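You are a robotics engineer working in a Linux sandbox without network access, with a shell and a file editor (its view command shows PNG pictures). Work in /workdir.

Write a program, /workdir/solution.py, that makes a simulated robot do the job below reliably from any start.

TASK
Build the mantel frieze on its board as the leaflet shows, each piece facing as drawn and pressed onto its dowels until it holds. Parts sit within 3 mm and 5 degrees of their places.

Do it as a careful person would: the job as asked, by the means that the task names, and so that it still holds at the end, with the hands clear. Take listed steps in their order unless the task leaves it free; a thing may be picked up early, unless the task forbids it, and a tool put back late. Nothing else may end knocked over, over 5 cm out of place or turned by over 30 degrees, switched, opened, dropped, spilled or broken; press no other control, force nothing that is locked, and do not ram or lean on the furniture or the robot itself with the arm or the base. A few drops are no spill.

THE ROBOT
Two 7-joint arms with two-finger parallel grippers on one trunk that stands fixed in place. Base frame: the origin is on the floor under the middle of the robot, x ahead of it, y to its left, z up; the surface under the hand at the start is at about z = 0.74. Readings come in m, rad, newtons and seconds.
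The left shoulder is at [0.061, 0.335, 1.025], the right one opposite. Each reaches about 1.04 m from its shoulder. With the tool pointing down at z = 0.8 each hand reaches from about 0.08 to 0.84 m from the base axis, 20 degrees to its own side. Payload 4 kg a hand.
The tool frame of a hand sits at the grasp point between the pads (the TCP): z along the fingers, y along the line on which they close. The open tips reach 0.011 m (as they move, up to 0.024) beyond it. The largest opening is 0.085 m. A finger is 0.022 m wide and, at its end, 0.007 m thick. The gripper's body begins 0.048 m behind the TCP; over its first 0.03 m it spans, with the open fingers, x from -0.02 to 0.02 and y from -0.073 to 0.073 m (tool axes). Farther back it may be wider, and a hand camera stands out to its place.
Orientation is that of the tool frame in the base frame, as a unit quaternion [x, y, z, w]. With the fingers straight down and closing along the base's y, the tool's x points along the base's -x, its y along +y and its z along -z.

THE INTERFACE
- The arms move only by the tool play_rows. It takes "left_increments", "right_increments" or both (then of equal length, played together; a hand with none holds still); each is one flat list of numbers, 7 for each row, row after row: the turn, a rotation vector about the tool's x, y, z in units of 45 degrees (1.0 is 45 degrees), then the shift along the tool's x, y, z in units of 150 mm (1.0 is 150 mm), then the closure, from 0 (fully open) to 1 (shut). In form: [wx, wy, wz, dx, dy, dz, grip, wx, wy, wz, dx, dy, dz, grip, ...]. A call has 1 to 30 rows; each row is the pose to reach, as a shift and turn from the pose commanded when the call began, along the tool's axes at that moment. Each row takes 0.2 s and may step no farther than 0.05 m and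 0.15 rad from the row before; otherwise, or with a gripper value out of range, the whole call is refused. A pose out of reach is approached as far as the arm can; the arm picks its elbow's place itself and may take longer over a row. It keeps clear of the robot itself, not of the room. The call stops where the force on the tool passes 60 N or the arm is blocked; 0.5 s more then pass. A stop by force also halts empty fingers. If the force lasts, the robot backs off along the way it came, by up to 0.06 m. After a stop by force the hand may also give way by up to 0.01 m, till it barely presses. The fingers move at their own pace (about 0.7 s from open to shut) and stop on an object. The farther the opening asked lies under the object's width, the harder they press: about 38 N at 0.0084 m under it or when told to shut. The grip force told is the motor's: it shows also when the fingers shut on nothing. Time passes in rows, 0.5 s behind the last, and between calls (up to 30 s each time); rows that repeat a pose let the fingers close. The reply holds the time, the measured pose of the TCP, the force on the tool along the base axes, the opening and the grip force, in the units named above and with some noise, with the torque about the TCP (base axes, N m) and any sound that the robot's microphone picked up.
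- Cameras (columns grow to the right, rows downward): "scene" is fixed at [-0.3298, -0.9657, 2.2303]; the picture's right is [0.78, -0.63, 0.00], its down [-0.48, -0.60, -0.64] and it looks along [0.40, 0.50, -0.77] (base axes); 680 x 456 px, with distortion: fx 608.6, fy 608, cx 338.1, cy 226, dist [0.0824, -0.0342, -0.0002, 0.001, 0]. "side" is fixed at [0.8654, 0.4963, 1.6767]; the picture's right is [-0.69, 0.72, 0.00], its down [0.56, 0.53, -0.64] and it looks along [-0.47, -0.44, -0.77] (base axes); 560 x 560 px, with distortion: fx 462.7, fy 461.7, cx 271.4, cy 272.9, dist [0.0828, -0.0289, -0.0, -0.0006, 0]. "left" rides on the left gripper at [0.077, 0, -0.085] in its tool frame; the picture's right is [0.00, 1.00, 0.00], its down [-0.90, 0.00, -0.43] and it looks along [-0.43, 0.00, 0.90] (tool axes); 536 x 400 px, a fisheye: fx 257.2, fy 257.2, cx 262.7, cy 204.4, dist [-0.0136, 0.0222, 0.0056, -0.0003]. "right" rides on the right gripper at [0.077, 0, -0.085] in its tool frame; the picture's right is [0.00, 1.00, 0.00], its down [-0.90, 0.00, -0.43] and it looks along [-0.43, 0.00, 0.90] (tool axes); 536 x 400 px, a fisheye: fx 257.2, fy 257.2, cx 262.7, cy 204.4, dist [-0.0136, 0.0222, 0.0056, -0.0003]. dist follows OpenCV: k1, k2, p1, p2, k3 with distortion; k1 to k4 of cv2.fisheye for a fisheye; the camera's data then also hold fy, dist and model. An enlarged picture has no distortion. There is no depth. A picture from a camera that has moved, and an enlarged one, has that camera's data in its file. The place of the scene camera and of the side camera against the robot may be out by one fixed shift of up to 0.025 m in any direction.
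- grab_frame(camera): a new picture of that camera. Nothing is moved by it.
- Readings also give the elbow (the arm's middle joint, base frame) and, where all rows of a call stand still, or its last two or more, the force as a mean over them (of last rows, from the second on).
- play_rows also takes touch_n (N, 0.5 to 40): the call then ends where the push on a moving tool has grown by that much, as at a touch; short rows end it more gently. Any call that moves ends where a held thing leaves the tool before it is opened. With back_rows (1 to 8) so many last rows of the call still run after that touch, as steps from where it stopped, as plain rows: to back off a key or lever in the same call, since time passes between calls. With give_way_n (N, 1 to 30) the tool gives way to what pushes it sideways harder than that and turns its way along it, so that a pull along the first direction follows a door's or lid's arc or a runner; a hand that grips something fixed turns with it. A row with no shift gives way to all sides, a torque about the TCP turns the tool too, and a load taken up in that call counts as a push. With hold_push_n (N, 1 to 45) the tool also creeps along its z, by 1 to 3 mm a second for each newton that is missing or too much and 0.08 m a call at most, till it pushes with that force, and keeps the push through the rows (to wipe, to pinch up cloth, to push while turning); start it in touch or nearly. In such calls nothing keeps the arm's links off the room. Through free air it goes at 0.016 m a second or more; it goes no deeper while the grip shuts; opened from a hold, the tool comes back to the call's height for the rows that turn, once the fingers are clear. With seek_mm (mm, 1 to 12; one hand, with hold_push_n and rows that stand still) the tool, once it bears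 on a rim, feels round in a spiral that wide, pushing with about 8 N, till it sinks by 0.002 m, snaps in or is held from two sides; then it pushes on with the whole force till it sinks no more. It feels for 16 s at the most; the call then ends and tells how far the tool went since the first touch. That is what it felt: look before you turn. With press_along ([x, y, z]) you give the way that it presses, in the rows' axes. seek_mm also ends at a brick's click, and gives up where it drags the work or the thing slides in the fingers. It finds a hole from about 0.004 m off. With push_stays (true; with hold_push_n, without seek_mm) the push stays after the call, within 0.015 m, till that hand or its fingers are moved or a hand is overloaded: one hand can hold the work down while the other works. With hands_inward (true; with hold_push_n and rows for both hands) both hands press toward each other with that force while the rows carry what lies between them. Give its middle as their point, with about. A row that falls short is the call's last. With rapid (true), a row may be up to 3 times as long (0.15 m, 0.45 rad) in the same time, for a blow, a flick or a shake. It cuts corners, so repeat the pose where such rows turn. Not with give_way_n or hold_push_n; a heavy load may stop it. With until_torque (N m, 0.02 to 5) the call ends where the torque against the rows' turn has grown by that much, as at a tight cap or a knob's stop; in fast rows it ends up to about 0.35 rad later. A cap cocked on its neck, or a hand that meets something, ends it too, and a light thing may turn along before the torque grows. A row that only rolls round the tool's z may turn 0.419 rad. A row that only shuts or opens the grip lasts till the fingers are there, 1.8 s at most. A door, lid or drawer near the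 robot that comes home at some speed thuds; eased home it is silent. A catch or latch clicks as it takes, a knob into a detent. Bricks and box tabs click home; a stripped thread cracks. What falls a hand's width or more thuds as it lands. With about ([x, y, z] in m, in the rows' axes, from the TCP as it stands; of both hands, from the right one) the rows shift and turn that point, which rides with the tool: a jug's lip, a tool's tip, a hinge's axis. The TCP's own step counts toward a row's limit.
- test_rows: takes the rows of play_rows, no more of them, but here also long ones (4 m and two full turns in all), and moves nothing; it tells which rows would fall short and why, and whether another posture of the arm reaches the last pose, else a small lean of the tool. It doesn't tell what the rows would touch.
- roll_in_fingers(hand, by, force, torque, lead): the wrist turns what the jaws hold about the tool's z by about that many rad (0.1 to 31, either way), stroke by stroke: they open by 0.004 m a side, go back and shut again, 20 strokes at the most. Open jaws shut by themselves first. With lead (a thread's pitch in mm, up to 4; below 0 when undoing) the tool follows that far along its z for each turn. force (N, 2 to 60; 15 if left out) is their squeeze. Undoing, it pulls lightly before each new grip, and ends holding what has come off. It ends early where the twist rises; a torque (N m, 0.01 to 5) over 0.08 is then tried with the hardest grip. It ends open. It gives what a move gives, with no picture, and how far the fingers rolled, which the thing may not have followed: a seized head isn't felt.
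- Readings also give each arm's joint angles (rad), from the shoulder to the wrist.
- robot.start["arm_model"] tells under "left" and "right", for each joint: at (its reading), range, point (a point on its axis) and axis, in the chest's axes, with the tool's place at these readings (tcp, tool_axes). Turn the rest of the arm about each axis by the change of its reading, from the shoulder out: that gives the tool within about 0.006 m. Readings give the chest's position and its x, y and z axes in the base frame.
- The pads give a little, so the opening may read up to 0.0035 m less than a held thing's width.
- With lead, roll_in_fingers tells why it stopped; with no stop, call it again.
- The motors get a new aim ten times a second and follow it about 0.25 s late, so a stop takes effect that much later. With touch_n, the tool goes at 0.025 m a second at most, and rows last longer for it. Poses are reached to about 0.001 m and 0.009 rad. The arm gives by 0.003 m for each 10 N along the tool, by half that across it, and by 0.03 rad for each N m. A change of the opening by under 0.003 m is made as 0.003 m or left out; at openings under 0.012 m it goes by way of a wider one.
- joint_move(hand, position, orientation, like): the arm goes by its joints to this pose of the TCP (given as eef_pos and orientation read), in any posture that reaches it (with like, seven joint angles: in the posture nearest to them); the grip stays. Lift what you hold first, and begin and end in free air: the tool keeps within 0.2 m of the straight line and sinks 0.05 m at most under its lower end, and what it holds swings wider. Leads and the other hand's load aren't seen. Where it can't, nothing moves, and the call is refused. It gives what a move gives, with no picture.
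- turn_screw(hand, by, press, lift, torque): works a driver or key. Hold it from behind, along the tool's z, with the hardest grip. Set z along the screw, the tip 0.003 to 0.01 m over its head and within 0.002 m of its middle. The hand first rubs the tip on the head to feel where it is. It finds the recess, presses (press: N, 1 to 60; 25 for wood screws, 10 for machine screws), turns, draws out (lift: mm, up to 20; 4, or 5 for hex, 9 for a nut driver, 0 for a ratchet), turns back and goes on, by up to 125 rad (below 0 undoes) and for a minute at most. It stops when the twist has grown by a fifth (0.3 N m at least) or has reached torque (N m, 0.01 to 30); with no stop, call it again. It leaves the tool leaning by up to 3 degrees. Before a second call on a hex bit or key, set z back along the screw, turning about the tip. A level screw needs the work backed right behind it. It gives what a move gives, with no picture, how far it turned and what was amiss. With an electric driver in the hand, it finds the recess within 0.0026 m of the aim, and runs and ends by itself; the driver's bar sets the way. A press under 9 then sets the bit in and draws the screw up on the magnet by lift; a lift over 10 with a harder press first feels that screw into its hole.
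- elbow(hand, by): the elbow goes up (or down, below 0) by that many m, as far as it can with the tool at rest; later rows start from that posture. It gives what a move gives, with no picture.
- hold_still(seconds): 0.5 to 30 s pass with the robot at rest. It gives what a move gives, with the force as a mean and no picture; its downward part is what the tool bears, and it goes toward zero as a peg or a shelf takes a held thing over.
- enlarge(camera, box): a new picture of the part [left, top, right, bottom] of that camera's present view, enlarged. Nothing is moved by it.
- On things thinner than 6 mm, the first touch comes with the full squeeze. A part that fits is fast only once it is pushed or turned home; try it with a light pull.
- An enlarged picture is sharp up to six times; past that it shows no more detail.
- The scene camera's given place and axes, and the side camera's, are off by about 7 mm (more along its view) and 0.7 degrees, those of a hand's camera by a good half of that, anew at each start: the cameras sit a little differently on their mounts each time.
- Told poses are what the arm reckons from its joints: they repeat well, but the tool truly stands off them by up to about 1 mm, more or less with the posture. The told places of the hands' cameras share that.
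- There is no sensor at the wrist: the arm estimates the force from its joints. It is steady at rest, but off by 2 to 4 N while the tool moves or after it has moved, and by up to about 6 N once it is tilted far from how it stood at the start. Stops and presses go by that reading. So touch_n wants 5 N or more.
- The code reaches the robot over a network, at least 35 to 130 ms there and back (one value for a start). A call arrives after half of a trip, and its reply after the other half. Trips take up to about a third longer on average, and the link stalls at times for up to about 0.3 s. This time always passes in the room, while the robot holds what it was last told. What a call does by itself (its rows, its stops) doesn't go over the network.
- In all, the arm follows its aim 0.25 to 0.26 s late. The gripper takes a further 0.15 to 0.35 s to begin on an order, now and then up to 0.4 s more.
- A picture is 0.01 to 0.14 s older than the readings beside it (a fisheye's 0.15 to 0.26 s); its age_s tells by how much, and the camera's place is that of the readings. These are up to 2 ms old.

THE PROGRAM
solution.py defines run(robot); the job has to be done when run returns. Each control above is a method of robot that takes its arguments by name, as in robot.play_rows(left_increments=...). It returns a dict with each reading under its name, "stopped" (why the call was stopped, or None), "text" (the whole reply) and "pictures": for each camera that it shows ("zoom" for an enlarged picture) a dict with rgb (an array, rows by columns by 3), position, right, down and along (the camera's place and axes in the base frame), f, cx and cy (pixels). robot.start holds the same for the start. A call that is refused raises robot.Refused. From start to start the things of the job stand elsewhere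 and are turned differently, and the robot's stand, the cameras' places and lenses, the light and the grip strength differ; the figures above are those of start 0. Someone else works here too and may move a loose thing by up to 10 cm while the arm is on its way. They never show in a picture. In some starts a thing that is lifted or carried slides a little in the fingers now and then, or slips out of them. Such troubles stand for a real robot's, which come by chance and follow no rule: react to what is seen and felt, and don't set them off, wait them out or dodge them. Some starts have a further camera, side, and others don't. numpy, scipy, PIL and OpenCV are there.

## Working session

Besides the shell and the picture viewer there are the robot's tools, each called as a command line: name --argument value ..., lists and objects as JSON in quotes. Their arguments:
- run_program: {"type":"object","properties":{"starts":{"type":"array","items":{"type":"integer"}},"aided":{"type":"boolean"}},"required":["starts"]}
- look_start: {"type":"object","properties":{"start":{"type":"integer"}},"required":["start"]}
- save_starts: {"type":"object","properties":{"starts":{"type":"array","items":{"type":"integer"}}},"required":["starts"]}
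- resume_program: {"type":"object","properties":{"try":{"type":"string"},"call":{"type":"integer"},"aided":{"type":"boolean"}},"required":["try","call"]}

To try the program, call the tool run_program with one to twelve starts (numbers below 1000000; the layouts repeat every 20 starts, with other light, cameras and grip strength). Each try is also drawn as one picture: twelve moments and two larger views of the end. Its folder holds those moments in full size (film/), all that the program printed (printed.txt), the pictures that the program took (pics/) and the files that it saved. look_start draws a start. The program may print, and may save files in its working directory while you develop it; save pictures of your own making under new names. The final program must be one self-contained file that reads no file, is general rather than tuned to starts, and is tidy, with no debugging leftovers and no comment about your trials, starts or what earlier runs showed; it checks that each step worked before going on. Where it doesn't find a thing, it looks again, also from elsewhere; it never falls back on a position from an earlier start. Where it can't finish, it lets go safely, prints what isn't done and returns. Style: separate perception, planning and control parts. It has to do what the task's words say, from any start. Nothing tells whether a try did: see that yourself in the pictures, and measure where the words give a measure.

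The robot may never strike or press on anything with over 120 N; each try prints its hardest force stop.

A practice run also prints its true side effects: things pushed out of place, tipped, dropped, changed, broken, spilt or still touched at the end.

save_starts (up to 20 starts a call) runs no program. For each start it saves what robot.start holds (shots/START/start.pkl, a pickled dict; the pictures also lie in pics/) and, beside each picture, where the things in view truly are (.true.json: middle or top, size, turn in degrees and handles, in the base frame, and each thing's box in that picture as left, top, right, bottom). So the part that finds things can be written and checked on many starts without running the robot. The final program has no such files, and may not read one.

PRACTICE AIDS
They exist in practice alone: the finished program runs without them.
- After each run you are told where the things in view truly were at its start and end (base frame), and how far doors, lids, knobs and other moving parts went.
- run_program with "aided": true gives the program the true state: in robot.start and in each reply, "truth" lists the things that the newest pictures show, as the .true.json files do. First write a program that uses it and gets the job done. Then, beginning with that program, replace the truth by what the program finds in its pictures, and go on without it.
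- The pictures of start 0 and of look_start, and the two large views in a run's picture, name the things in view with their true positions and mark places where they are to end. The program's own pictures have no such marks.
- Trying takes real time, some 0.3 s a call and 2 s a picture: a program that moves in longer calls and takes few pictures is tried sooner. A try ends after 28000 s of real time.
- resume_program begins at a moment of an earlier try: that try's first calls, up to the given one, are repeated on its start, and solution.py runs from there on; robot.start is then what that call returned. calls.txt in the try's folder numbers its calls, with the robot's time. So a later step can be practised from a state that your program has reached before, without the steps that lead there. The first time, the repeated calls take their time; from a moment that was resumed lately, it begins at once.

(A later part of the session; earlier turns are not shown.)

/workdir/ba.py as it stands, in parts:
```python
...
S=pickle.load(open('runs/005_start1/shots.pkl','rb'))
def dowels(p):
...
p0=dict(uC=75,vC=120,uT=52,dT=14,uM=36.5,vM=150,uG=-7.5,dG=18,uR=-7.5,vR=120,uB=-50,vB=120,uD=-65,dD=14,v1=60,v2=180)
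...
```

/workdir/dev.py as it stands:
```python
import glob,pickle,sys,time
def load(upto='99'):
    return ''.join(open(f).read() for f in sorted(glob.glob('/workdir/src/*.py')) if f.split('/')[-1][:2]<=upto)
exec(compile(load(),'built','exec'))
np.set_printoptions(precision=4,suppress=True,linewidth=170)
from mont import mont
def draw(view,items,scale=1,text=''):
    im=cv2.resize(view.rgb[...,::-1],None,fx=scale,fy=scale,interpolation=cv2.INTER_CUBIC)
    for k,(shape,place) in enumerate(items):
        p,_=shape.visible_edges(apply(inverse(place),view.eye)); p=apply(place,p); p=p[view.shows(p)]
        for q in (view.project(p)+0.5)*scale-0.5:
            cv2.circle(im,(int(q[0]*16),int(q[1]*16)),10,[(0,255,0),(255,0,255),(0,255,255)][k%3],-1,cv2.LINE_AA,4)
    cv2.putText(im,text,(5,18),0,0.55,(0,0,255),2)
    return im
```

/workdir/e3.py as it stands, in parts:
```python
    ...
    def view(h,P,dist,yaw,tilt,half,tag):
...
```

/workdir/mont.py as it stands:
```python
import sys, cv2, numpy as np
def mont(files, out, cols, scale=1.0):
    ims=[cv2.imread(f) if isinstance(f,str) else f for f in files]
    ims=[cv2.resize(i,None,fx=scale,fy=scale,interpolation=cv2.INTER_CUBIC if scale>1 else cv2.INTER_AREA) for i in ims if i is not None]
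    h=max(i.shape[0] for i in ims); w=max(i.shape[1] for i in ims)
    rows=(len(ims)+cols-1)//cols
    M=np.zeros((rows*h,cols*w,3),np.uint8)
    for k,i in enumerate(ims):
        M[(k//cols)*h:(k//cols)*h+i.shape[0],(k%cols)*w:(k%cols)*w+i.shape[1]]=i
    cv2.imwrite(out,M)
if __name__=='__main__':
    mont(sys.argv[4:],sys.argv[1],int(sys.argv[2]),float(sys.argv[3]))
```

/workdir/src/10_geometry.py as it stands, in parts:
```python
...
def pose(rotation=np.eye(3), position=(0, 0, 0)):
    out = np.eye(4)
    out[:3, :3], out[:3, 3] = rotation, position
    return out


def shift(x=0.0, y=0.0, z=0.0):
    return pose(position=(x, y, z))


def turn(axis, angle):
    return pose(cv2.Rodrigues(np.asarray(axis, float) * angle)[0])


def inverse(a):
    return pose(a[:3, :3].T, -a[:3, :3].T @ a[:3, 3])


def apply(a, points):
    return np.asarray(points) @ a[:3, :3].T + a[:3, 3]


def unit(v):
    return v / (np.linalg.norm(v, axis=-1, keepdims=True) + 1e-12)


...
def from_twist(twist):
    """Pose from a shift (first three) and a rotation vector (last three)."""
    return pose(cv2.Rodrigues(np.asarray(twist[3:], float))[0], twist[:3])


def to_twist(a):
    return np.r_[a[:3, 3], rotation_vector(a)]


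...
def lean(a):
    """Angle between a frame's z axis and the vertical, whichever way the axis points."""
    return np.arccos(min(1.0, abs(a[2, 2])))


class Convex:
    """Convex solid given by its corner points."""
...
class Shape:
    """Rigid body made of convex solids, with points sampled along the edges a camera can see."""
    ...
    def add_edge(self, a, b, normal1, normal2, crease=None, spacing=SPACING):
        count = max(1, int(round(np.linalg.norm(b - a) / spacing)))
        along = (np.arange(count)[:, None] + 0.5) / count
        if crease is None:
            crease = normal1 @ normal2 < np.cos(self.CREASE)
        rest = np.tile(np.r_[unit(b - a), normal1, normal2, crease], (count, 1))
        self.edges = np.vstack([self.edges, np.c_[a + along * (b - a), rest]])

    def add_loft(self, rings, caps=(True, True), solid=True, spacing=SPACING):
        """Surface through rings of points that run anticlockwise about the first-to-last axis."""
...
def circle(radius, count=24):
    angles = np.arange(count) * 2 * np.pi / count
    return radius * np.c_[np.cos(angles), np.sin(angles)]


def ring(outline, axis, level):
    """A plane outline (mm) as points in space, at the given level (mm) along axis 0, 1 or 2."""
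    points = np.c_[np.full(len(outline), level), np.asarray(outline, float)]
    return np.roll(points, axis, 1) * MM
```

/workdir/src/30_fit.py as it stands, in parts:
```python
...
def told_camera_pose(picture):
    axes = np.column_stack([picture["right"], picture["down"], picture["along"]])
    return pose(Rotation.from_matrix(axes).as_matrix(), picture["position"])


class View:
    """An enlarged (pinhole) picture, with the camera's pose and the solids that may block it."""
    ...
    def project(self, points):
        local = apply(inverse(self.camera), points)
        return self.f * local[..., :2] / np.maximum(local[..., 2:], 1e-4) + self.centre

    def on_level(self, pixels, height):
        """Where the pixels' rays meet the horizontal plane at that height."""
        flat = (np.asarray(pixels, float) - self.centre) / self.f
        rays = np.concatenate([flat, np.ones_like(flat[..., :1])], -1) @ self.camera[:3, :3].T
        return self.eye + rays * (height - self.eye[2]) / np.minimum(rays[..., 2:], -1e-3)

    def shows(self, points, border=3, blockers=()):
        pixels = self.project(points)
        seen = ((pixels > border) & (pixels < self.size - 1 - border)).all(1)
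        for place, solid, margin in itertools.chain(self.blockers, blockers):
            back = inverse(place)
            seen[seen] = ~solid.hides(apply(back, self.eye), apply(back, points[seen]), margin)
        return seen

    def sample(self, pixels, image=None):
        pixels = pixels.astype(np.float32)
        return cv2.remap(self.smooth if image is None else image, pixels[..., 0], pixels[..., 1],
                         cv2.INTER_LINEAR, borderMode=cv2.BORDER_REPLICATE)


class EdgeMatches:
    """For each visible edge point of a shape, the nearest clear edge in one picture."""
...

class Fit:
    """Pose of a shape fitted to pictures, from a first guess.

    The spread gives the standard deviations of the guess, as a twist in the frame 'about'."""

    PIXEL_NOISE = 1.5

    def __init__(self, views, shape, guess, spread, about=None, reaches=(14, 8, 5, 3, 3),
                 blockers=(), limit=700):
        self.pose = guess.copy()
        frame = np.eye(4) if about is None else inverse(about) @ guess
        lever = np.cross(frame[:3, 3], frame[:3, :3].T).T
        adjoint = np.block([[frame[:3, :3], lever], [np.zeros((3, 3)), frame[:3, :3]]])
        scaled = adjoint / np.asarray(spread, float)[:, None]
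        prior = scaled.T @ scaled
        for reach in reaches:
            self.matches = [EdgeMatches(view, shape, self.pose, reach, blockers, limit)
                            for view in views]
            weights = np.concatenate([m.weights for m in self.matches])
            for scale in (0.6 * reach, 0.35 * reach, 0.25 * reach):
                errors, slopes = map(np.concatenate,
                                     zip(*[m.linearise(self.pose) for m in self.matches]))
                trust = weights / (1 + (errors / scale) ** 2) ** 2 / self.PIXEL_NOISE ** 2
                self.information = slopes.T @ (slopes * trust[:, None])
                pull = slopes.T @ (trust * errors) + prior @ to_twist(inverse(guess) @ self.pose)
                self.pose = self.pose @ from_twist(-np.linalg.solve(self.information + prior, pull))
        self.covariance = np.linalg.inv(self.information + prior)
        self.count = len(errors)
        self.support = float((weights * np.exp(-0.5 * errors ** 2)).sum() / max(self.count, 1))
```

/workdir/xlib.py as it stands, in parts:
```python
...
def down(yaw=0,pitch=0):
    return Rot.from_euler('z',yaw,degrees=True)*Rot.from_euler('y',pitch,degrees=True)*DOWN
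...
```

```bash
cd /workdir; cat > src/32_board.py <<'E'
class DowelMatches:
    """Where the board's dowels show in one picture, found by matching a drawing of each."""

    GRID = 0.3          # mm a pixel, in a patch of the picture laid onto the board's face
    SHADES = np.array([-0.6, 0.39, 0.17, -0.27])    # side, chamfer, top, shade round the foot

    def __init__(self, view, board, reach, blockers=()):
        self.view = view
        eye = apply(inverse(board), view.eye) / MM
        grey = view.rgb.astype(np.float32).mean(2)
        points, targets, weights = [], [], []
        self.count = 0
        for x, y, radius in DOWELS:
            outline = np.vstack([ring(circle(radius + 1.5, 6) + (x, y), 2, z) for z in (0, DOWEL_HEIGHT)])
            if not view.shows(apply(board, outline), 8, blockers).all():
                continue
            self.count += 1
            offset, score = self._locate(grey, board, np.array([x, y]), radius, eye, reach)
            if score > 0.55:
                foot = np.array([x, y, 0]) * MM
                points.append(foot)
                targets.append(view.project(apply(board, foot + np.r_[offset, 0] * MM)))
                weights.append(min(1.0, (score - 0.5) / 0.3))
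        self.points = np.repeat(np.reshape(points, (-1, 3)), 2, 0)
        self.normals = np.tile(np.eye(2), (len(points), 1))
        self.targets = np.ravel(targets)
        self.weights = np.repeat(weights, 2) * 30.0     # a dowel is worth many edge points

    linearise = EdgeMatches.linearise

    @staticmethod
    def _layers(grid, eye, radius):
        """Cover of a dowel's side, chamfer and top, and its shade, as seen against the board."""
        def discs(levels, radii):
            growth = eye[2] / (eye[2] - np.asarray(levels))
            middles = -eye[:2] * (growth[:, None] - 1)
            gaps = np.hypot(grid[..., :1] - middles[:, 0], grid[..., 1:] - middles[:, 1])
            return (gaps - radii * growth).min(-1)

        shoulder, tip = DOWEL_HEIGHT - 0.63 * radius, 0.52 * radius
        chamfer = discs(np.linspace(shoulder, DOWEL_HEIGHT, 4), np.linspace(radius, tip, 4))
        whole = np.minimum(discs(np.linspace(0, shoulder, 6), radius), chamfer)
        covers = [0.5 - 0.5 * np.tanh(gap / 0.45) for gap in (whole, chamfer, discs([DOWEL_HEIGHT], tip))]
        shade = np.exp(-np.maximum(discs([0], radius), 0) / 1.5) * (1 - covers[0])
        return np.stack(covers + [shade], -1)

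    def _locate(self, grey, board, place, radius, eye, reach):
        eye = eye - np.r_[place, 0]
        tip = -eye[:2] * DOWEL_HEIGHT / (eye[2] - DOWEL_HEIGHT)
        half = np.ceil((np.abs(tip) / 2 + radius + 1.5) / self.GRID).astype(int)
        extra = int(reach / self.GRID) + 1

        def grid(border):
            axes = [np.arange(-n - border, n + border + 1) * self.GRID for n in half]
            return np.stack(np.meshgrid(*axes), -1) + tip / 2

        def patch(points):
            flat = np.concatenate([points + place, np.zeros_like(points[..., :1])], -1) * MM
            return self.view.sample(self.view.project(apply(board, flat)), grey)

        inner = grid(0)
        layers = self._layers(inner, eye, radius)
        drawing = (layers @ self.SHADES).astype(np.float32)
        scores = cv2.matchTemplate(patch(grid(extra)), drawing, cv2.TM_CCOEFF_NORMED)
        offset = (np.array(cv2.minMaxLoc(scores)[3]) - extra) * self.GRID
        basis = np.c_[layers.reshape(-1, 4), np.ones(drawing.size), inner.reshape(-1, 2)]
        for _ in range(3):
            seen = patch(inner + offset).ravel()
            shades = np.linalg.lstsq(basis, seen, rcond=None)[0]
            slopes = np.stack(np.gradient(layers @ shades[:4], self.GRID)[::-1], -1).reshape(-1, 2)
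            step = np.linalg.lstsq(np.c_[basis, slopes], seen, rcond=None)[0][-2:]
            offset = offset - np.clip(step, -0.4, 0.4)
        flat = seen - basis[:, 4:] @ shades[4:]
        return offset, np.corrcoef(flat, drawing.ravel())[0, 1]


E
python3 - <<'E'
import re
s=open('/workdir/src/30_fit.py').read()
old=s[s.index('class Fit:'):]
new='''class Fit:
    """Pose fitted to pictures from a first guess.

    match(pose, reach) gives the matches for one round. The spread holds the standard
    deviations of the guess, as a twist in the frame 'about' (its own frame by default)."""

    PIXEL_NOISE = 1.5

    def __init__(self, match, guess, spread, reaches, about=None):
        self.pose = guess.copy()
        frame = np.eye(4) if about is None else inverse(about) @ guess
        lever = np.cross(frame[:3, 3], frame[:3, :3].T).T
        adjoint = np.block([[frame[:3, :3], lever], [np.zeros((3, 3)), frame[:3, :3]]])
        scaled = adjoint / np.asarray(spread, float)[:, None]
        prior = scaled.T @ scaled
        for reach in reaches:
            self.matches = match(self.pose, reach)
            weights = np.concatenate([m.weights for m in self.matches])
            for scale in (0.6 * reach, 0.35 * reach, 0.25 * reach):
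                errors, slopes = map(np.concatenate,
                                     zip(*[m.linearise(self.pose) for m in self.matches]))
                trust = weights / (1 + (errors / scale) ** 2) ** 2 / self.PIXEL_NOISE ** 2
                self.information = slopes.T @ (slopes * trust[:, None])
                pull = slopes.T @ (trust * errors) + prior @ to_twist(inverse(guess) @ self.pose)
                self.pose = self.pose @ from_twist(-np.linalg.solve(self.information + prior, pull))
        self.covariance = np.linalg.inv(self.information + prior)
        self.agreement = np.minimum(weights, 1) * np.exp(-0.5 * errors ** 2)
        self.support = self.agreement.sum() / max(len(errors), 1)


def fit_shape(views, shape, guess, spread, reaches=(14, 8, 5, 3, 3), about=None, blockers=(), limit=700):
    def match(place, reach):
        return [EdgeMatches(view, shape, place, reach, blockers, limit) for view in views]
    return Fit(match, guess, spread, reaches, about)


'''
open('/workdir/src/30_fit.py','w').write(s.replace(old,new))
E
cat > ba2.py <<'E'
import dev
from dev import *
from ba import dowels,p0,S
def setd(p):
    D=dowels(p); D[:,2]*=0.475; dev.DOWELS=D; return D
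dev.DOWEL_HEIGHT=8.1
D=setd(p0)
def outline(p):
    s=Shape(); r=ring([(p['n'],-p['L']),(p['f'],-p['L']),(p['f'],p['L']),(p['n'],p['L'])],2,0)
    for i in range(4):
        a,b=r[i],r[(i+1)%4]; s.add_edge(a,b,EZ,unit(np.cross(b-a,EZ)),None,3*MM)
    return s
p0.update(n=-88.5,f=90,L=215)
O=outline(p0)
B=pose(np.eye(3),[0.609,0.0995,0.758])
M=[];P=[]
t=time.time()
for i,z in enumerate(S):
    v=View(z)
    f=Fit(lambda T,r:[DowelMatches(v,T,r*0.4)],B,[.005,.005,.003,.01,.01,.02],(14,4))
    m=f.matches[0]; e=EdgeMatches(v,O,f.pose,5)
    M.append((m,e)); P.append(f.pose)
    print(i,z['tag'],m.count,len(m.points)//2,round(f.support,2),to_twist(inverse(B)@f.pose)*[1e3,1e3,1e3,57.3,57.3,57.3],np.median(np.abs(m.linearise(f.pose)[0])).round(2))
print(time.time()-t)
# free the layout
keys=[k for k in p0 if k not in('uR','v2')]
idx=[[np.argmin(np.linalg.norm(D[:,:2]*MM-q[:2],axis=1)) for q in m.points] for m,e in M]
ept=[e.points.copy() for m,e in M]
def res(x):
    p=dict(p0); p.update(zip(keys,x[:len(keys)])); Dn=dowels(p); out=[]
    for k,(m,e) in enumerate(M):
        T=P[k]@from_twist(x[len(keys)+6*k:][:6]*1e-3)
        m.points=np.c_[Dn[idx[k],:2]*MM,np.zeros(len(idx[k]))]
        q=ept[k]/MM; q=q.copy()
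        q[:,0]=p['n']+(q[:,0]-p0['n'])/(p0['f']-p0['n'])*(p['f']-p['n']); q[:,1]*=p['L']/p0['L']; e.points=q*MM
        out+=[m.linearise(T)[0]*np.sqrt(m.weights/30), e.linearise(T)[0]*np.sqrt(e.weights)*0.3]
    return np.concatenate(out)
f=least_squares(res,np.r_[[p0[k] for k in keys],np.zeros(6*len(M))],loss='cauchy',f_scale=0.3)
print({k:round(float(v),2) for k,v in zip(keys,f.x)}, np.median(np.abs(f.fun)))
P=[P[k]@from_twist(f.x[len(keys)+6*k:][:6]*1e-3) for k in range(len(M))]
# hand-eye
for mode in ('cam','tcp'):
  for scale in (0,1):
    def res2(x):
        Bb=B@from_twist(x[:6]*1e-3); out=[]
        for z,T in zip(S,P):
            C=told_camera_pose(z); rel=inverse(C)@T; rel[:3,3]*=1+scale*x[18]*1e-3
            if mode=='tcp':
                Rt=Rotation.from_quat(z['pose'][1]); C[:3,3]=z['pose'][0]+Rt.apply([0.077,0,-0.085])
            X=from_twist(x[6:12]*1e-3 if z['hand']=='left' else x[12:18]*1e-3)
            out.append(to_twist(inverse(Bb)@C@X@rel)*[1e3,1e3,1e3,200,200,200])
        return np.ravel(out)
    g=least_squares(res2,np.zeros(19)); print(mode,g.x[:18].reshape(3,6),g.x[18]); r=g.fun.reshape(-1,6); print('rms',r[:12].std(0),r[12:].std(0))
    if mode=='cam' and scale==0: pickle.dump(g.x,open('v/cal1.pkl','wb'))
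E
time python3 ba2.py
```

```text
0 left -0.15 0 11 11 0.88 [-0.797  -0.4935  1.5044 -0.0738  0.5149  0.3944] 0.29
1 left -0.15 -70 11 11 0.86 [-1.732   0.8383  2.0119  0.2134  0.0849  0.4245] 0.34
2 left -0.15 60 16 16 0.95 [ 0.6849  0.056   1.1575  0.0928 -0.0587  0.3332] 0.13
3 left -0.05 0 12 12 0.84 [-0.1479 -0.4117  1.8701 -0.1478  0.3827  0.1235] 0.24
4 left -0.05 -70 17 15 0.91 [-0.7408  0.4295  0.5645 -0.263   0.3895  0.071 ] 0.19
5 left -0.05 60 17 16 0.92 [ 0.8526 -0.2243  1.6759 -0.1596  0.0251  0.2016] 0.16
6 left 0.05 0 13 12 0.89 [ 0.2757 -0.4603  1.6317 -0.204   0.5663  0.0522] 0.38
7 left 0.05 -70 15 12 0.92 [-0.5758  0.3135  0.6527 -0.3096  0.4211  0.0712] 0.26
8 left 0.05 60 19 18 0.89 [ 1.4989 -0.0557  1.7613 -0.1549  0.0607  0.2452] 0.15
9 left 0.15 0 16 16 0.88 [ 0.5033 -0.4679  1.9661 -0.1758  0.4484  0.1881] 0.32
10 left 0.15 -70 17 15 0.86 [-0.8814  1.0699  1.9193  0.0496  0.3949  0.176 ] 0.21
11 left 0.15 60 16 16 0.89 [2.0275 0.1402 0.324  0.3578 0.0258 0.3201] 0.31
12 right -0.15 0 10 10 0.88 [0.184  1.042  3.9395 0.1116 0.0038 0.3959] 0.31
13 right -0.15 70 15 13 0.95 [-3.1136  0.6019  5.6998  0.7488 -0.0789  0.3443] 0.17
14 right -0.15 -60 10 10 0.93 [ 2.2325 -1.383   1.9464 -0.6051 -0.1707  0.2056] 0.14
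15 right -0.05 0 14 14 0.86 [ 1.194   1.0831  4.0669  0.1028 -0.1808  0.1442] 0.29
16 right -0.05 70 15 12 0.94 [-2.2488  0.6118  4.7748  0.5517 -0.0978  0.1954] 0.15
17 right -0.05 -60 17 16 0.88 [ 2.8883 -1.3494  2.5223 -0.6157 -0.0612  0.0412] 0.13
18 right 0.05 0 13 12 0.84 [ 1.7978  0.8571  3.6879  0.1066 -0.0586  0.1297] 0.54
19 right 0.05 70 16 15 0.9 [-1.796   0.5789  3.7386  0.5783 -0.0249  0.2951] 0.19
20 right 0.05 -60 16 15 0.87 [ 3.1035 -1.2154  3.9116 -0.5582 -0.2031  0.1014] 0.29
2.0113160610198975
{'uC': 74.45, 'vC': 120.02, 'uT': 51.84, 'dT': 14.0, 'uM': 36.22, 'vM': 150.01, 'uG': -7.47, 'dG': 17.98, 'vR': 119.97, 'uB': -50.1, 'vB': 119.96, 'uD': -64.22, 'dD': 14.01, 'v1': 59.99, 'n': -88.7, 'f': 89.08, 'L': 214.74} 0.03583948677137698
cam [[  0.2785  -0.0848 -63.2709   1.0492  -1.9813   0.4029]
 [  0.0265 -28.45    59.6542  -4.8725   2.6484   4.0856]
 [ -1.164  -28.0544  61.145    6.3426  -2.4228   2.7669]] 0.0
rms [0.4365 0.347  0.2827 0.2436 0.2942 0.1193] [0.6342 0.3157 0.1991 0.2301 0.2685 0.0858]
cam [[  0.2606  -0.0029 -55.5571   1.0492  -1.9816   0.364 ]
 [  0.0502 -25.1796  52.2748  -4.8827   2.6375   4.1105]
 [ -1.1948 -24.7829  53.7669   6.3552  -2.4457   2.8166]] 1.7060246659840461
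rms [0.4268 0.37   0.284  0.2439 0.2937 0.1193] [0.6161 0.2933 0.2045 0.2305 0.2691 0.0858]
tcp [[  0.4303   0.4458 -15.4151   1.0321  -2.0598   0.5844]
 [  0.4377  -8.0931  16.9392  -4.8998   2.5553   4.1142]
 [ -1.7876  -8.3864  18.4761   6.0769  -2.1866   2.3134]] 0.0
rms [0.2492 0.1975 0.2911 0.2451 0.2946 0.1193] [0.2936 0.2385 0.1654 0.225  0.2542 0.0859]
tcp [[ 0.417   0.5073 -9.6622  1.0321 -2.0601  0.5554]
 [ 0.4556 -5.6542 11.4338 -4.9075  2.547   4.1329]
 [-1.8108 -5.9467 12.9717  6.0861 -2.2035  2.3501]] 1.280135761417616
rms [0.2461 0.2236 0.2919 0.2453 0.2942 0.1193] [0.2816 0.1738 0.1654 0.2251 0.2546 0.0859]
real	0m11.386s
user	0m16.015s
sys	0m0.208s
```

```bash
cd /workdir; cat > dims.py <<'E'
from dev import *
import ba
S5=ba.S; S=pickle.load(open('runs/004_start1/shots.pkl','rb'))
cal={'left':[0.44,-0.7,1.3,-4.9,2.55,4.1],'right':[-1.79,-1.0,2.9,6.08,-2.19,2.31]}
def view(z):
    C=told_camera_pose(z); C[:3,3]=z['pose'][0]+Rotation.from_quat(z['pose'][1]).apply([0.077,0,-0.085])
    return View(z,C@from_twist(np.array(cal[z['hand']])*1e-3))
def rect(a0,a1,b0,b1): return [(a0,b0),(a1,b0),(a1,b1),(a0,b1)]
def chbox(s,x0,x1,y0,y1,h,c):
    s.add_loft([ring(rect(x0,x1,y0,y1),2,0),ring(rect(x0,x1,y0,y1),2,h-c),ring(rect(x0+c,x1-c,y0+c,y1-c),2,h)])
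def grooved(p):
    s=Shape(); prof=[(-24,0),(24,0)]
    for m in (16,0,-16):
        ridge=[(m+8,p['hv']),(m+p['rw'],p['hr']),(m-p['rw'],p['hr'])]; prof+=ridge
        q=[(m-8,0),(m+8,0)]+ridge+[(m-8,p['hv'])]
        s.solids.append(Convex(np.vstack([ring(q,0,-35),ring(q,0,p['xc'])])))
    prof+=[(-24,p['hv'])]
    s.add_loft([ring(prof,0,-35),ring(prof,0,p['xc'])],solid=False)
    chbox(s,p['xc'],35,-24,24,p['hc'],0.5)
    return s
def toothed(p):
    s=Shape(); chbox(s,-p['w'],p['w'],-24,24,p['h'],0.7)
    for k in range(6):
        m=((k-2.5)*p['pitch'],p['zc'])
        s.add_loft([ring(circle(p['r1'],16)+m,0,-p['l']),ring(circle(p['r0'],16)+m,0,-p['w'])])
    return s
def tall(p):
    s=Shape(); c=p['c']; prof=[(-p['l'],0),(p['l'],0),(p['l'],p['h']-c),(p['l']-c,p['h']),(c-p['l'],p['h']),(-p['l'],p['h']-c)]
    s.add_loft([ring(prof,0,-p['w']),ring(prof,0,p['w'])])
    for y in (-14,14):
        r=ring(circle(p['r'],16)+(0,y),2,0)
        for a,b in zip(r,np.roll(r,-1,0)): s.add_edge(a,b,-EZ,-EZ,True)
    return s
def rosette(p):
    s=Shape()
    s.add_loft([ring(circle(p['r'],48),2,0),ring(circle(p['r'],48),2,p['h0']),ring(circle(p['r1'],48),2,p['h1'])])
    return s
def fitdims(make,p0,idx,T0,free,out):
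    V=[view(S[i]) for i in idx]; p=dict(p0)
    T=fit_shape(V,make(p),T0,[.003,.003,.001,.002,.002,.05],(24,14,8,5)).pose
    Ts=[T]*len(V)
    for it in range(5):
        s=make(p); reach=(8,5,4,3,3)[it]
        Ts=[fit_shape([v],s,t,[.0005]*3+[.002]*3,(reach,)).pose for v,t in zip(V,Ts)]
        M=[EdgeMatches(v,s,t,reach,limit=5000) for v,t in zip(V,Ts)]
        ids=[np.array([np.argmin(((s.edges[:,:3]-q)**2).sum(1)) for q in m.points]) for m in M]
        dP=[]
        for k in free:
            q=dict(p); q[k]+=1e-4; e=make(q).edges[:,:3]
            dP.append((e-s.edges[:,:3])/1e-4 if len(e)==len(s.edges) else 0*s.edges[:,:3])
        dP=np.array(dP)
        def res(x):
            o=[]; P=s.edges[:,:3]+np.tensordot(x[:len(free)],dP,1); Tm=T@from_twist(x[-6:]*1e-3)
            for k,m in enumerate(M):
                m.points=P[ids[k]]; d=x[len(free)+6*k:][:6]
                o+=[m.linearise(Tm@from_twist(d*1e-3))[0]*np.sqrt(m.weights), d/[.4,.4,.4,1.5,1.5,1.5]*0.5]
            return np.concatenate(o+[x[:len(free)]*0.3])
        x0=np.concatenate([np.zeros(len(free))]+[to_twist(inverse(T)@t)*1e3 for t in Ts]+[np.zeros(6)])
        f=least_squares(res,x0,loss='cauchy',f_scale=1.0)
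        for k,d in zip(free,f.x): p[k]+=d
        T=T@from_twist(f.x[-6:]*1e-3); Ts=[T@from_twist(f.x[len(free)+6*k:][:6]*1e-3) for k in range(len(V))]
    print(make.__name__,{k:round(float(v),2) for k,v in p.items()},T[:3,3],np.degrees(lean(T)).round(2))
    out+=[draw(v,[(make(p),t)]) for v,t in list(zip(V,Ts))[:2]]
if __name__=='__main__':
    o=[]
    G=shift(.55,.392,.74)@turn(EZ,0)
    fitdims(grooved,dict(hv=10.5,hr=14,rw=4.2,xc=24,hc=17),[1,2,0,3],G,['hv','hr','rw','xc','hc'],o)
    fitdims(rosette,dict(r=21,h0=11,r1=19.5,h1=12),[4,5],shift(.409,.365,.74),['r','h0','r1','h1'],o)
    G=shift(.581,-.319,.74)@turn(EZ,154*DEG)@shift(x=.005)
    fitdims(toothed,dict(w=6.5,h=16,pitch=8,zc=9,r1=3.5,r0=2.2,l=16.5),[10,11,12],G,['w','h','pitch','zc','r1','r0','l'],o)
    G=shift(.503,-.365,.747)@turn(EZ,(48-90)*DEG)@turn(EY,np.pi/2)@shift(z=-.017)
    fitdims(tall,dict(c=3,l=24,h=34,w=7,r=3.1),[13,16,14,15],G,['c','l','h','w','r'],o)
    mont(o,'v/a.png',4,0.9)
E
time python3 dims.py
```

```text
grooved {'hv': 10.4, 'hr': 13.9, 'rw': 4.02, 'xc': 23.92, 'hc': 16.89} [0.5504 0.3927 0.7418] 0.07
rosette {'r': 20.57, 'h0': 11.71, 'r1': 19.24, 'h1': 12.81} [0.4092 0.3646 0.7411] 0.57
toothed {'w': 6.52, 'h': 15.99, 'pitch': 8.07, 'zc': 9.5, 'r1': 3.54, 'r0': 2.26, 'l': 16.5} [ 0.5773 -0.3169  0.7418] 0.08
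tall {'c': 3.05, 'l': 24.11, 'h': 34.19, 'w': 7.01, 'r': 3.15} [ 0.491  -0.3541  0.7481] 89.9
real	0m4.131s
user	0m7.235s
sys	0m0.072s
```

View /workdir/v/a.png

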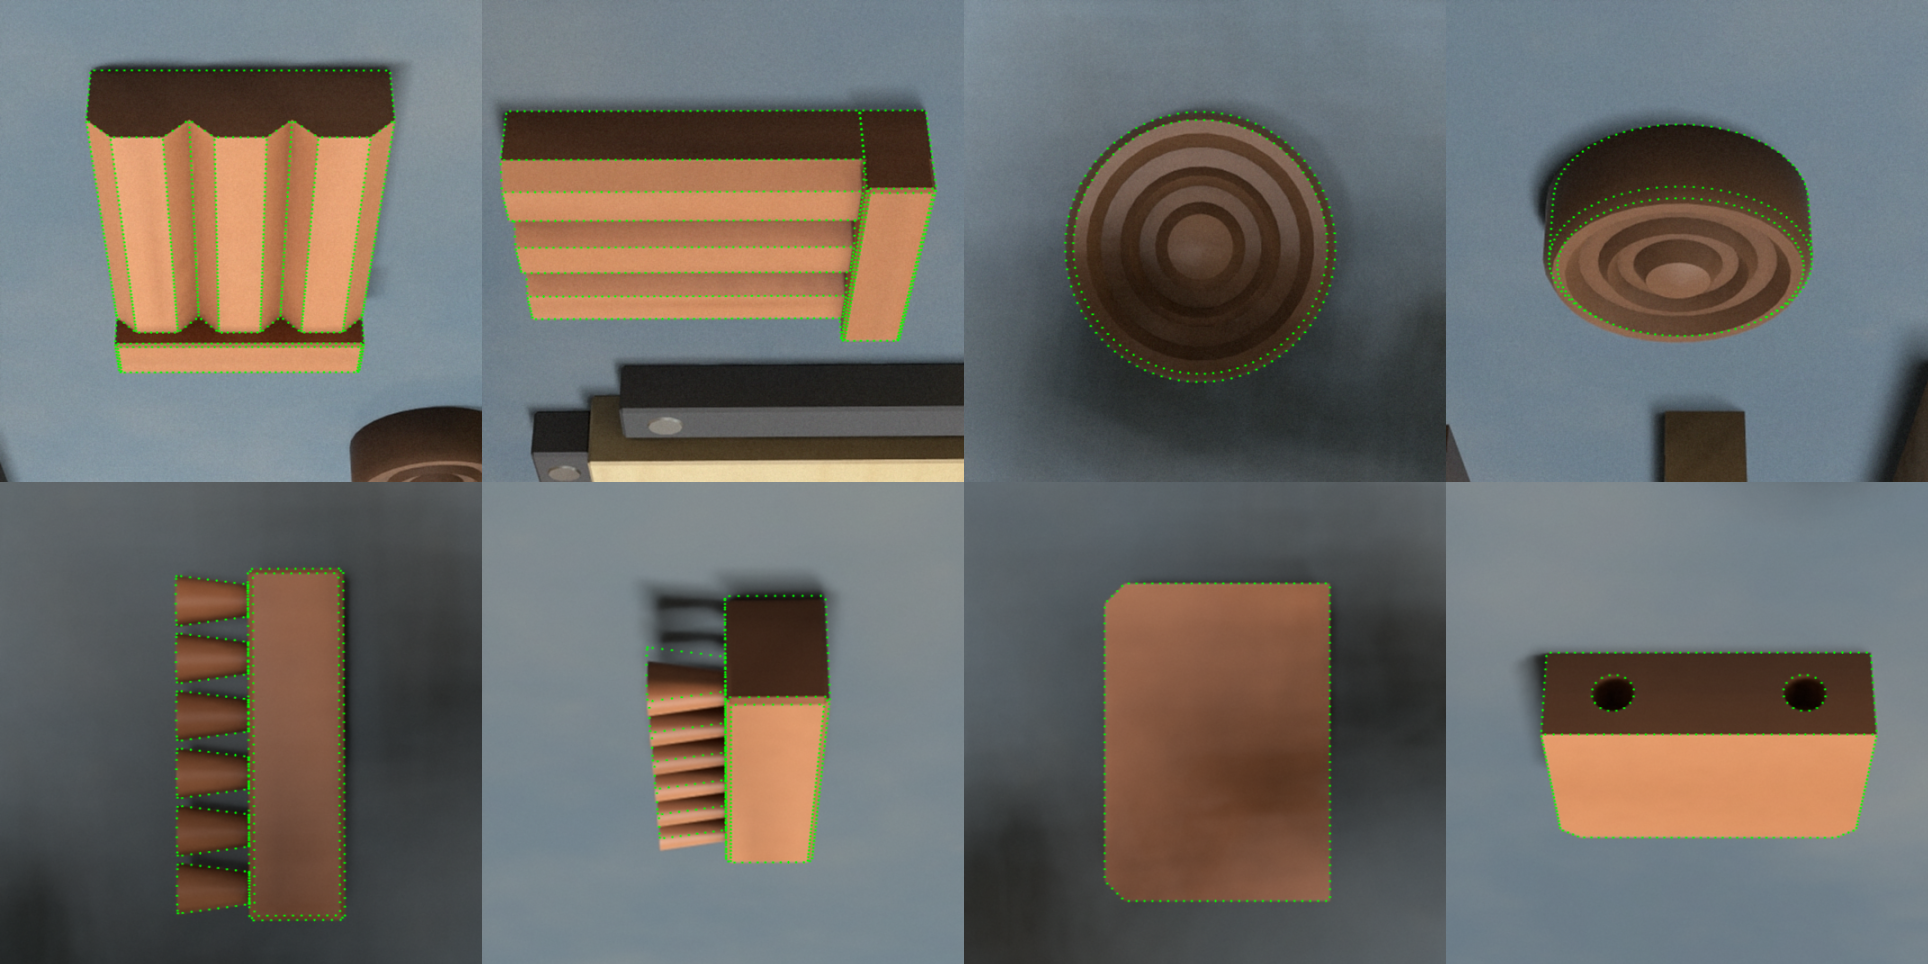

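```bash
cd /workdir; cat > dims2.py <<'E'
from dims import *
o=[]
G=shift(.581,-.319,.7418)@turn(EZ,154*DEG)@shift(x=.005)
fitdims(toothed,dict(w=6.5,h=16,pitch=8.07,zc=12,r1=3.5,r0=2.2,l=16.5),[11,12,10],G,['w','h','pitch','zc','r1','r0','l'],[])
# end faces rectified (plane y = const)
def endface(i,y,x0,x1,z0=0.735,z1=0.80,res=0.0001):
    v=view(S[i]); xs=np.arange(x0,x1,res); zs=np.arange(z1,z0,-res)
    X,Z=np.meshgrid(xs,zs); P=np.stack([X,np.full_like(X,y),Z],-1)
    im=v.sample(v.project(P),v.rgb)[...,::-1].copy(); im=(255*(im/255)**0.7).astype(np.uint8)
    for k in range(0,len(xs),50): cv2.line(im,(k,0),(k,12),(0,255,255)); cv2.putText(im,str(k//10),(k+2,22),0,0.4,(0,255,255))
    for k in range(0,len(zs),50): cv2.line(im,(0,k),(12,k),(0,255,255)); cv2.putText(im,str(int(round((z1-0.74)*1000-k/10))),(14,k+4),0,0.4,(0,255,255))
    return im
a=endface(6,0.2985,0.44,0.49); b=endface(7,0.295,0.345,0.425)
r=cv2.resize(S[5]['rgb'][120:400,90:440,::-1],None,fx=1.9,fy=1.9,interpolation=cv2.INTER_CUBIC); r=(255*(r/255)**0.7).astype(np.uint8)
r=np.pad(r,((0,a.shape[0]-r.shape[0]),(0,0),(0,0)))
cv2.imwrite('v/a.png',np.hstack([a,b,r]))
E
python3 dims2.py
```

```text
toothed {'w': 6.51, 'h': 16.04, 'pitch': 8.0, 'zc': 11.44, 'r1': 3.57, 'r0': 2.19, 'l': 16.41} [ 0.5773 -0.317   0.7418] 0.03
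```

View /workdir/v/a.png

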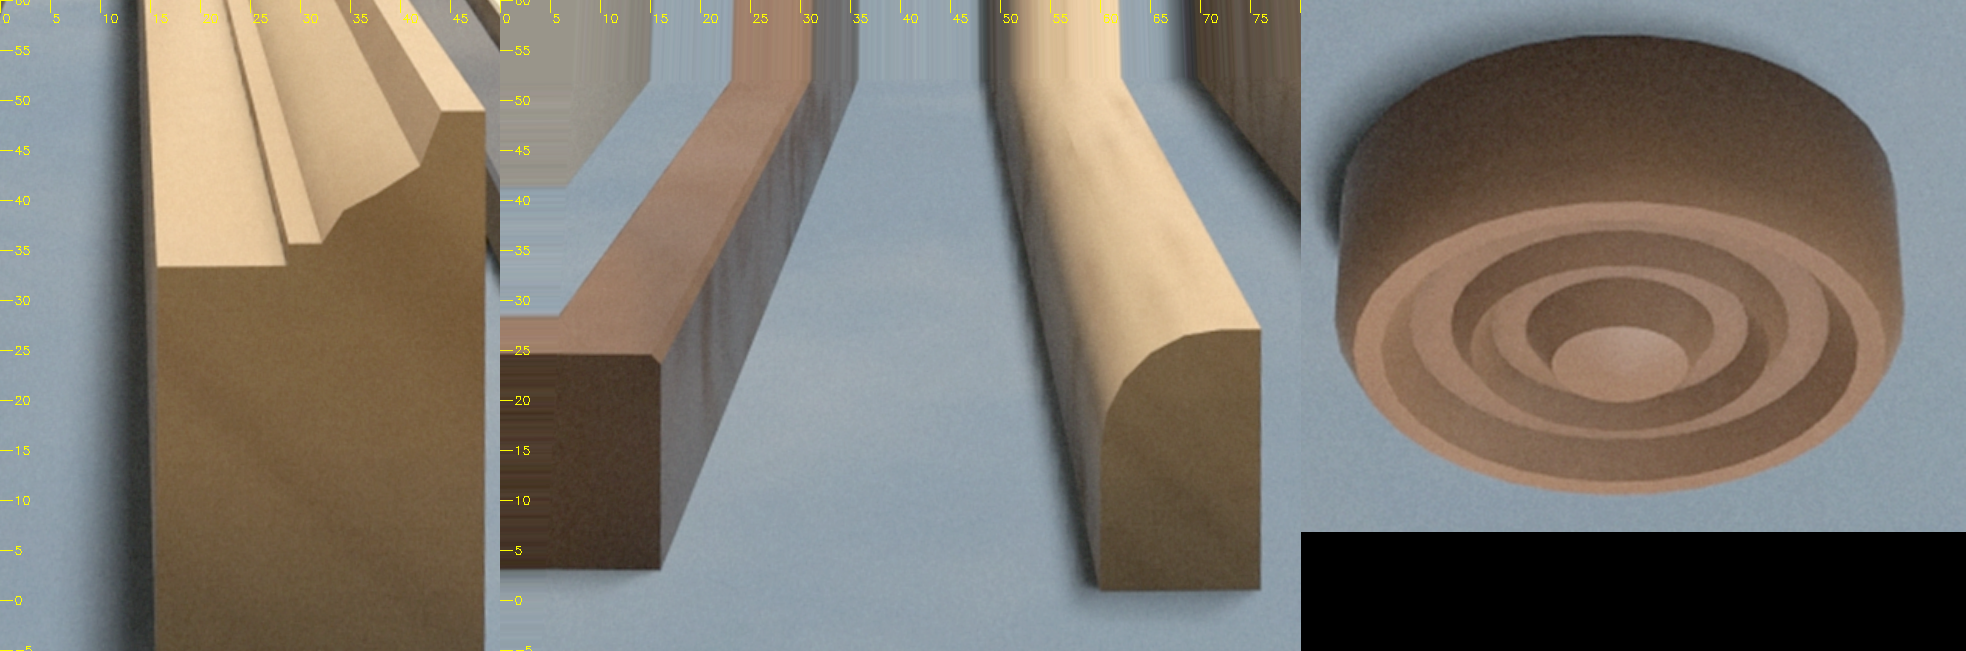

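```bash
cd /workdir; cat > dims2.py <<'E'
from dims import *
o=[]
def rosette2(p):
    s=Shape()
    prof=[(p['r'],0),(p['r'],p['h0'])]+[(p[f'r{k}'],p[f'h{k}']) for k in range(1,9)]
    s.add_loft([ring(circle(r,32),2,h) for r,h in prof],solid=False)
    s.solids.append(Convex(np.vstack([ring(circle(p['r'],32),2,0),ring(circle(p['r'],32),2,10)])))
    return s
p=dict(r=21,h0=11,r1=19.5,h1=13,r2=17.5,h2=13,r3=15.5,h3=10,r4=12.5,h4=10,r5=10.8,h5=12.5,r6=9,h6=12.5,r7=7,h7=10,r8=5,h8=13)
fitdims(rosette2,p,[4,5,7],shift(.4092,.3646,.7415),list(p),o)
def cornice(p):
    s=Shape(); w=p['w']; h=p['h']
    prof=[(-w,0),(w,0),(w,p['z5']),(p['x5'],p['z5']),(p['x4'],p['z4']),(p['x3'],p['z3']),(p['x2'],p['z2']),(p['x1'],p['z2']),(p['x1'],h),(-w,h)]
    pr=[(z,x) for x,z in prof][::-1]
    s.add_loft([ring(pr,1,-215),ring(pr,1,215)],solid=False,spacing=1.5*MM)
    for (xa,za),(xb,zb) in zip(prof[2:-1],prof[3:]):
        if xa-xb>0.01:
            q=[(0,xa),(0,xb),(za,xa),(zb,xb)]; s.solids.append(Convex(np.vstack([ring(q,1,-215),ring(q,1,215)])))
    return s
# end face corners from the picture -> metric by assuming it is vertical and stands on the table
v=view(S[6]); px=np.array([(554-386,443-386),(704-386,444-386)])/0.72
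P=v.on_level(px,0.7415); print(P,np.linalg.norm(P[0]-P[1]))
ye=P[:,1].mean(); X=np.array([15.7,28.6,28.8,32,34.3,42,44.1,48.6])*MM+0.44; Z=np.array([33.4,33.4,35.7,35.7,38.8,43.4,49,49])*MM+0.74
Q=np.c_[X,np.full(8,0.2985),Z]; Q=v.eye+(Q-v.eye)*((ye-v.eye[1])/(0.2985-v.eye[1])); print((Q-[P[:,0].mean(),0,0.7415])*1e3)
h=(Q[0,2]-0.7415)*1e3
p=dict(w=15,h=h,x1=-3,z2=h+2,x2=0,x3=2,z3=h+5,x4=9,z4=h+9,x5=11,z5=h+14)
fitdims(cornice,p,[6,8],shift(P[:,0].mean(),ye,.7415)@turn(EZ,-0.5*DEG)@shift(y=-.215),list(p),o)
mont(o,'v/a.png',4,0.9)
E
python3 dims2.py
```

```text
rosette2 {'r': 20.97, 'h0': 10.4, 'r1': 19.46, 'h1': 12.89, 'r2': 17.42, 'h2': 12.91, 'r3': 15.5, 'h3': 10.0, 'r4': 12.5, 'h4': 10.0, 'r5': 10.8, 'h5': 12.5, 'r6': 9.0, 'h6': 12.5, 'r7': 6.98, 'h7': 10.41, 'r8': 5.0, 'h8': 13.4} [0.4084 0.3659 0.7429] 0.07
[[0.4561 0.3173 0.7415]
 [0.4859 0.3167 0.7415]] 0.029820136135375437
[[-14.9881 317.0268  37.6597]
 [ -3.1934 317.0268  37.6597]
 [ -3.0105 317.0268  39.7626]
 [ -0.0847 317.0268  39.7626]
 [  2.0183 317.0268  42.597 ]
 [  9.0586 317.0268  46.8029]
 [ 10.9786 317.0268  51.9231]
 [ 15.0931 317.0268  51.9231]]
cornice {'w': 14.57, 'h': 36.83, 'x1': -2.48, 'z2': 36.94, 'x2': 0.52, 'x3': 1.04, 'z3': 40.96, 'x4': 8.81, 'z4': 45.37, 'x5': 10.56, 'z5': 50.43} [0.4636 0.1086 0.7442] 0.16
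```

View /workdir/v/a.png

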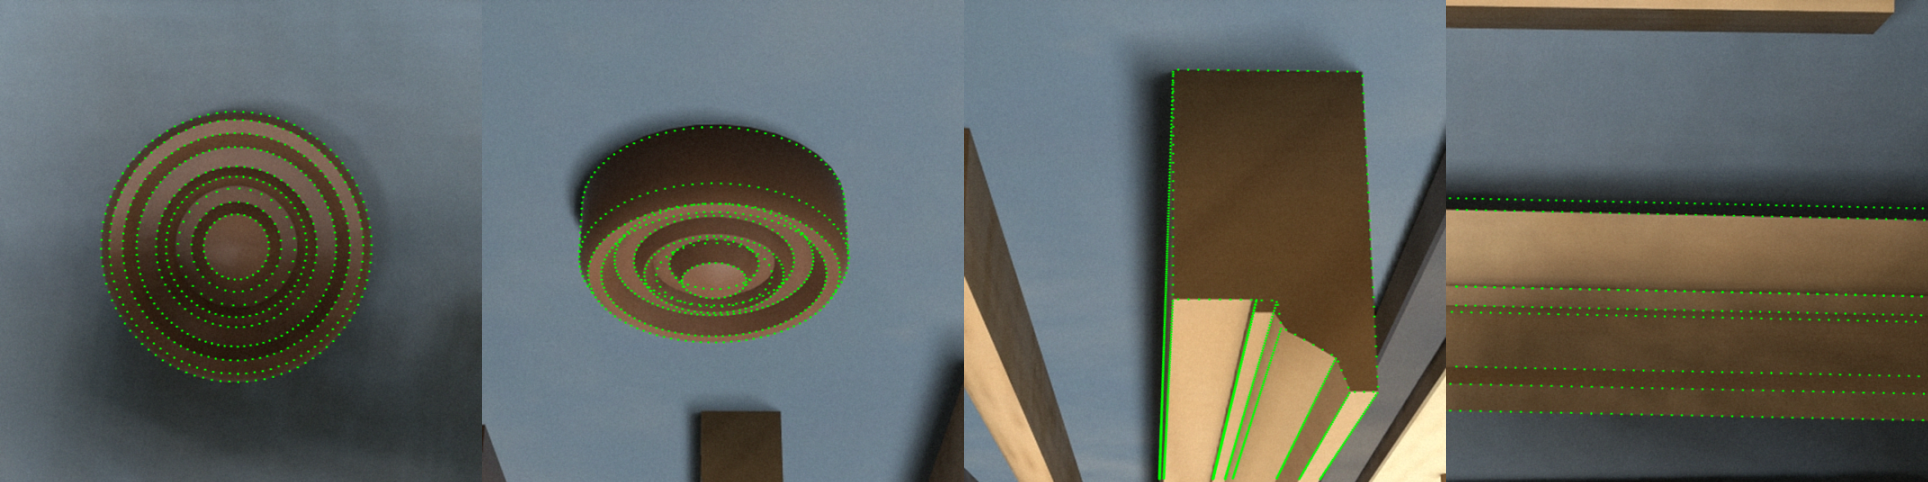

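```bash
cd /workdir; cat > e4.py <<'E'
def run(robot):
    x=X(robot)
    def rows(h,p,R,yaw=0,n=12):
        p0,R0=x.pose(h); o=[]
        for i in range(1,n+1):
            o+=list(np.array([0,0,-np.radians(yaw)])*i/n/(np.pi/4))+list(R0.inv().apply(np.array(p)-p0)*i/n/0.15)+[0]
        return [float(a) for a in o]
    for p,yaw in (([0.5,0.3,0.85],0),([0.9,0.3,0.85],0),([0.5,0.3,0.85],-90),([0.5,0.3,0.85],270),([0.24,0.33,0.77],0),([0.53,-0.05,1.0],0)):
        r=robot.test_rows(left_increments=rows('left',p,None,yaw)); print(p,yaw,{k:v for k,v in r.items() if k!='pictures'})
    x.rows('right',[0.4,-0.45,1.0],down())
    for g in (0.1,0.2,0.3,0.4,0.5,0.6,0.7,0.8,0.9,1,0.5,0):
        x.rows('left',*x.pose('left'),grip=g); print(g,x.last['left_gripper_width'],x.last['time'],x.last['left_finger_force'])
    for p,yaw in (([0.6,0.2,0.8],0),([0.6,-0.1,0.8],0),([0.75,0.2,0.85],0),([0.5,0.55,0.85],0),([0.33,0.35,0.85],0),([0.33,0.35,0.85],120),([0.6,0.2,0.82],180),([0.6,0.2,0.82],270),([0.6,0.2,0.82],300),([0.6,0.2,0.82],330)):
        for k in range(2):
            x.rows('left',p,down(yaw),hold=k); L=x.last
            print(p,yaw,L['time'],(np.array(L['left_eef_pos'])-p)*1e3,(down(yaw).inv()*x.pose('left')[1]).as_rotvec()*1e3,L['left_joint angles'] if k else '',L['left_elbow'] if k else '',L['stopped'])
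E
cat xlib.py e4.py > solution.py
cat > pr.sh <<'E'
#!/bin/bash
# print the newest run's output
d=$(ls -d /workdir/runs/*/ | tail -1); cat $d/printed.txt
E
chmod +x pr.sh
```

```text
(no output)
```

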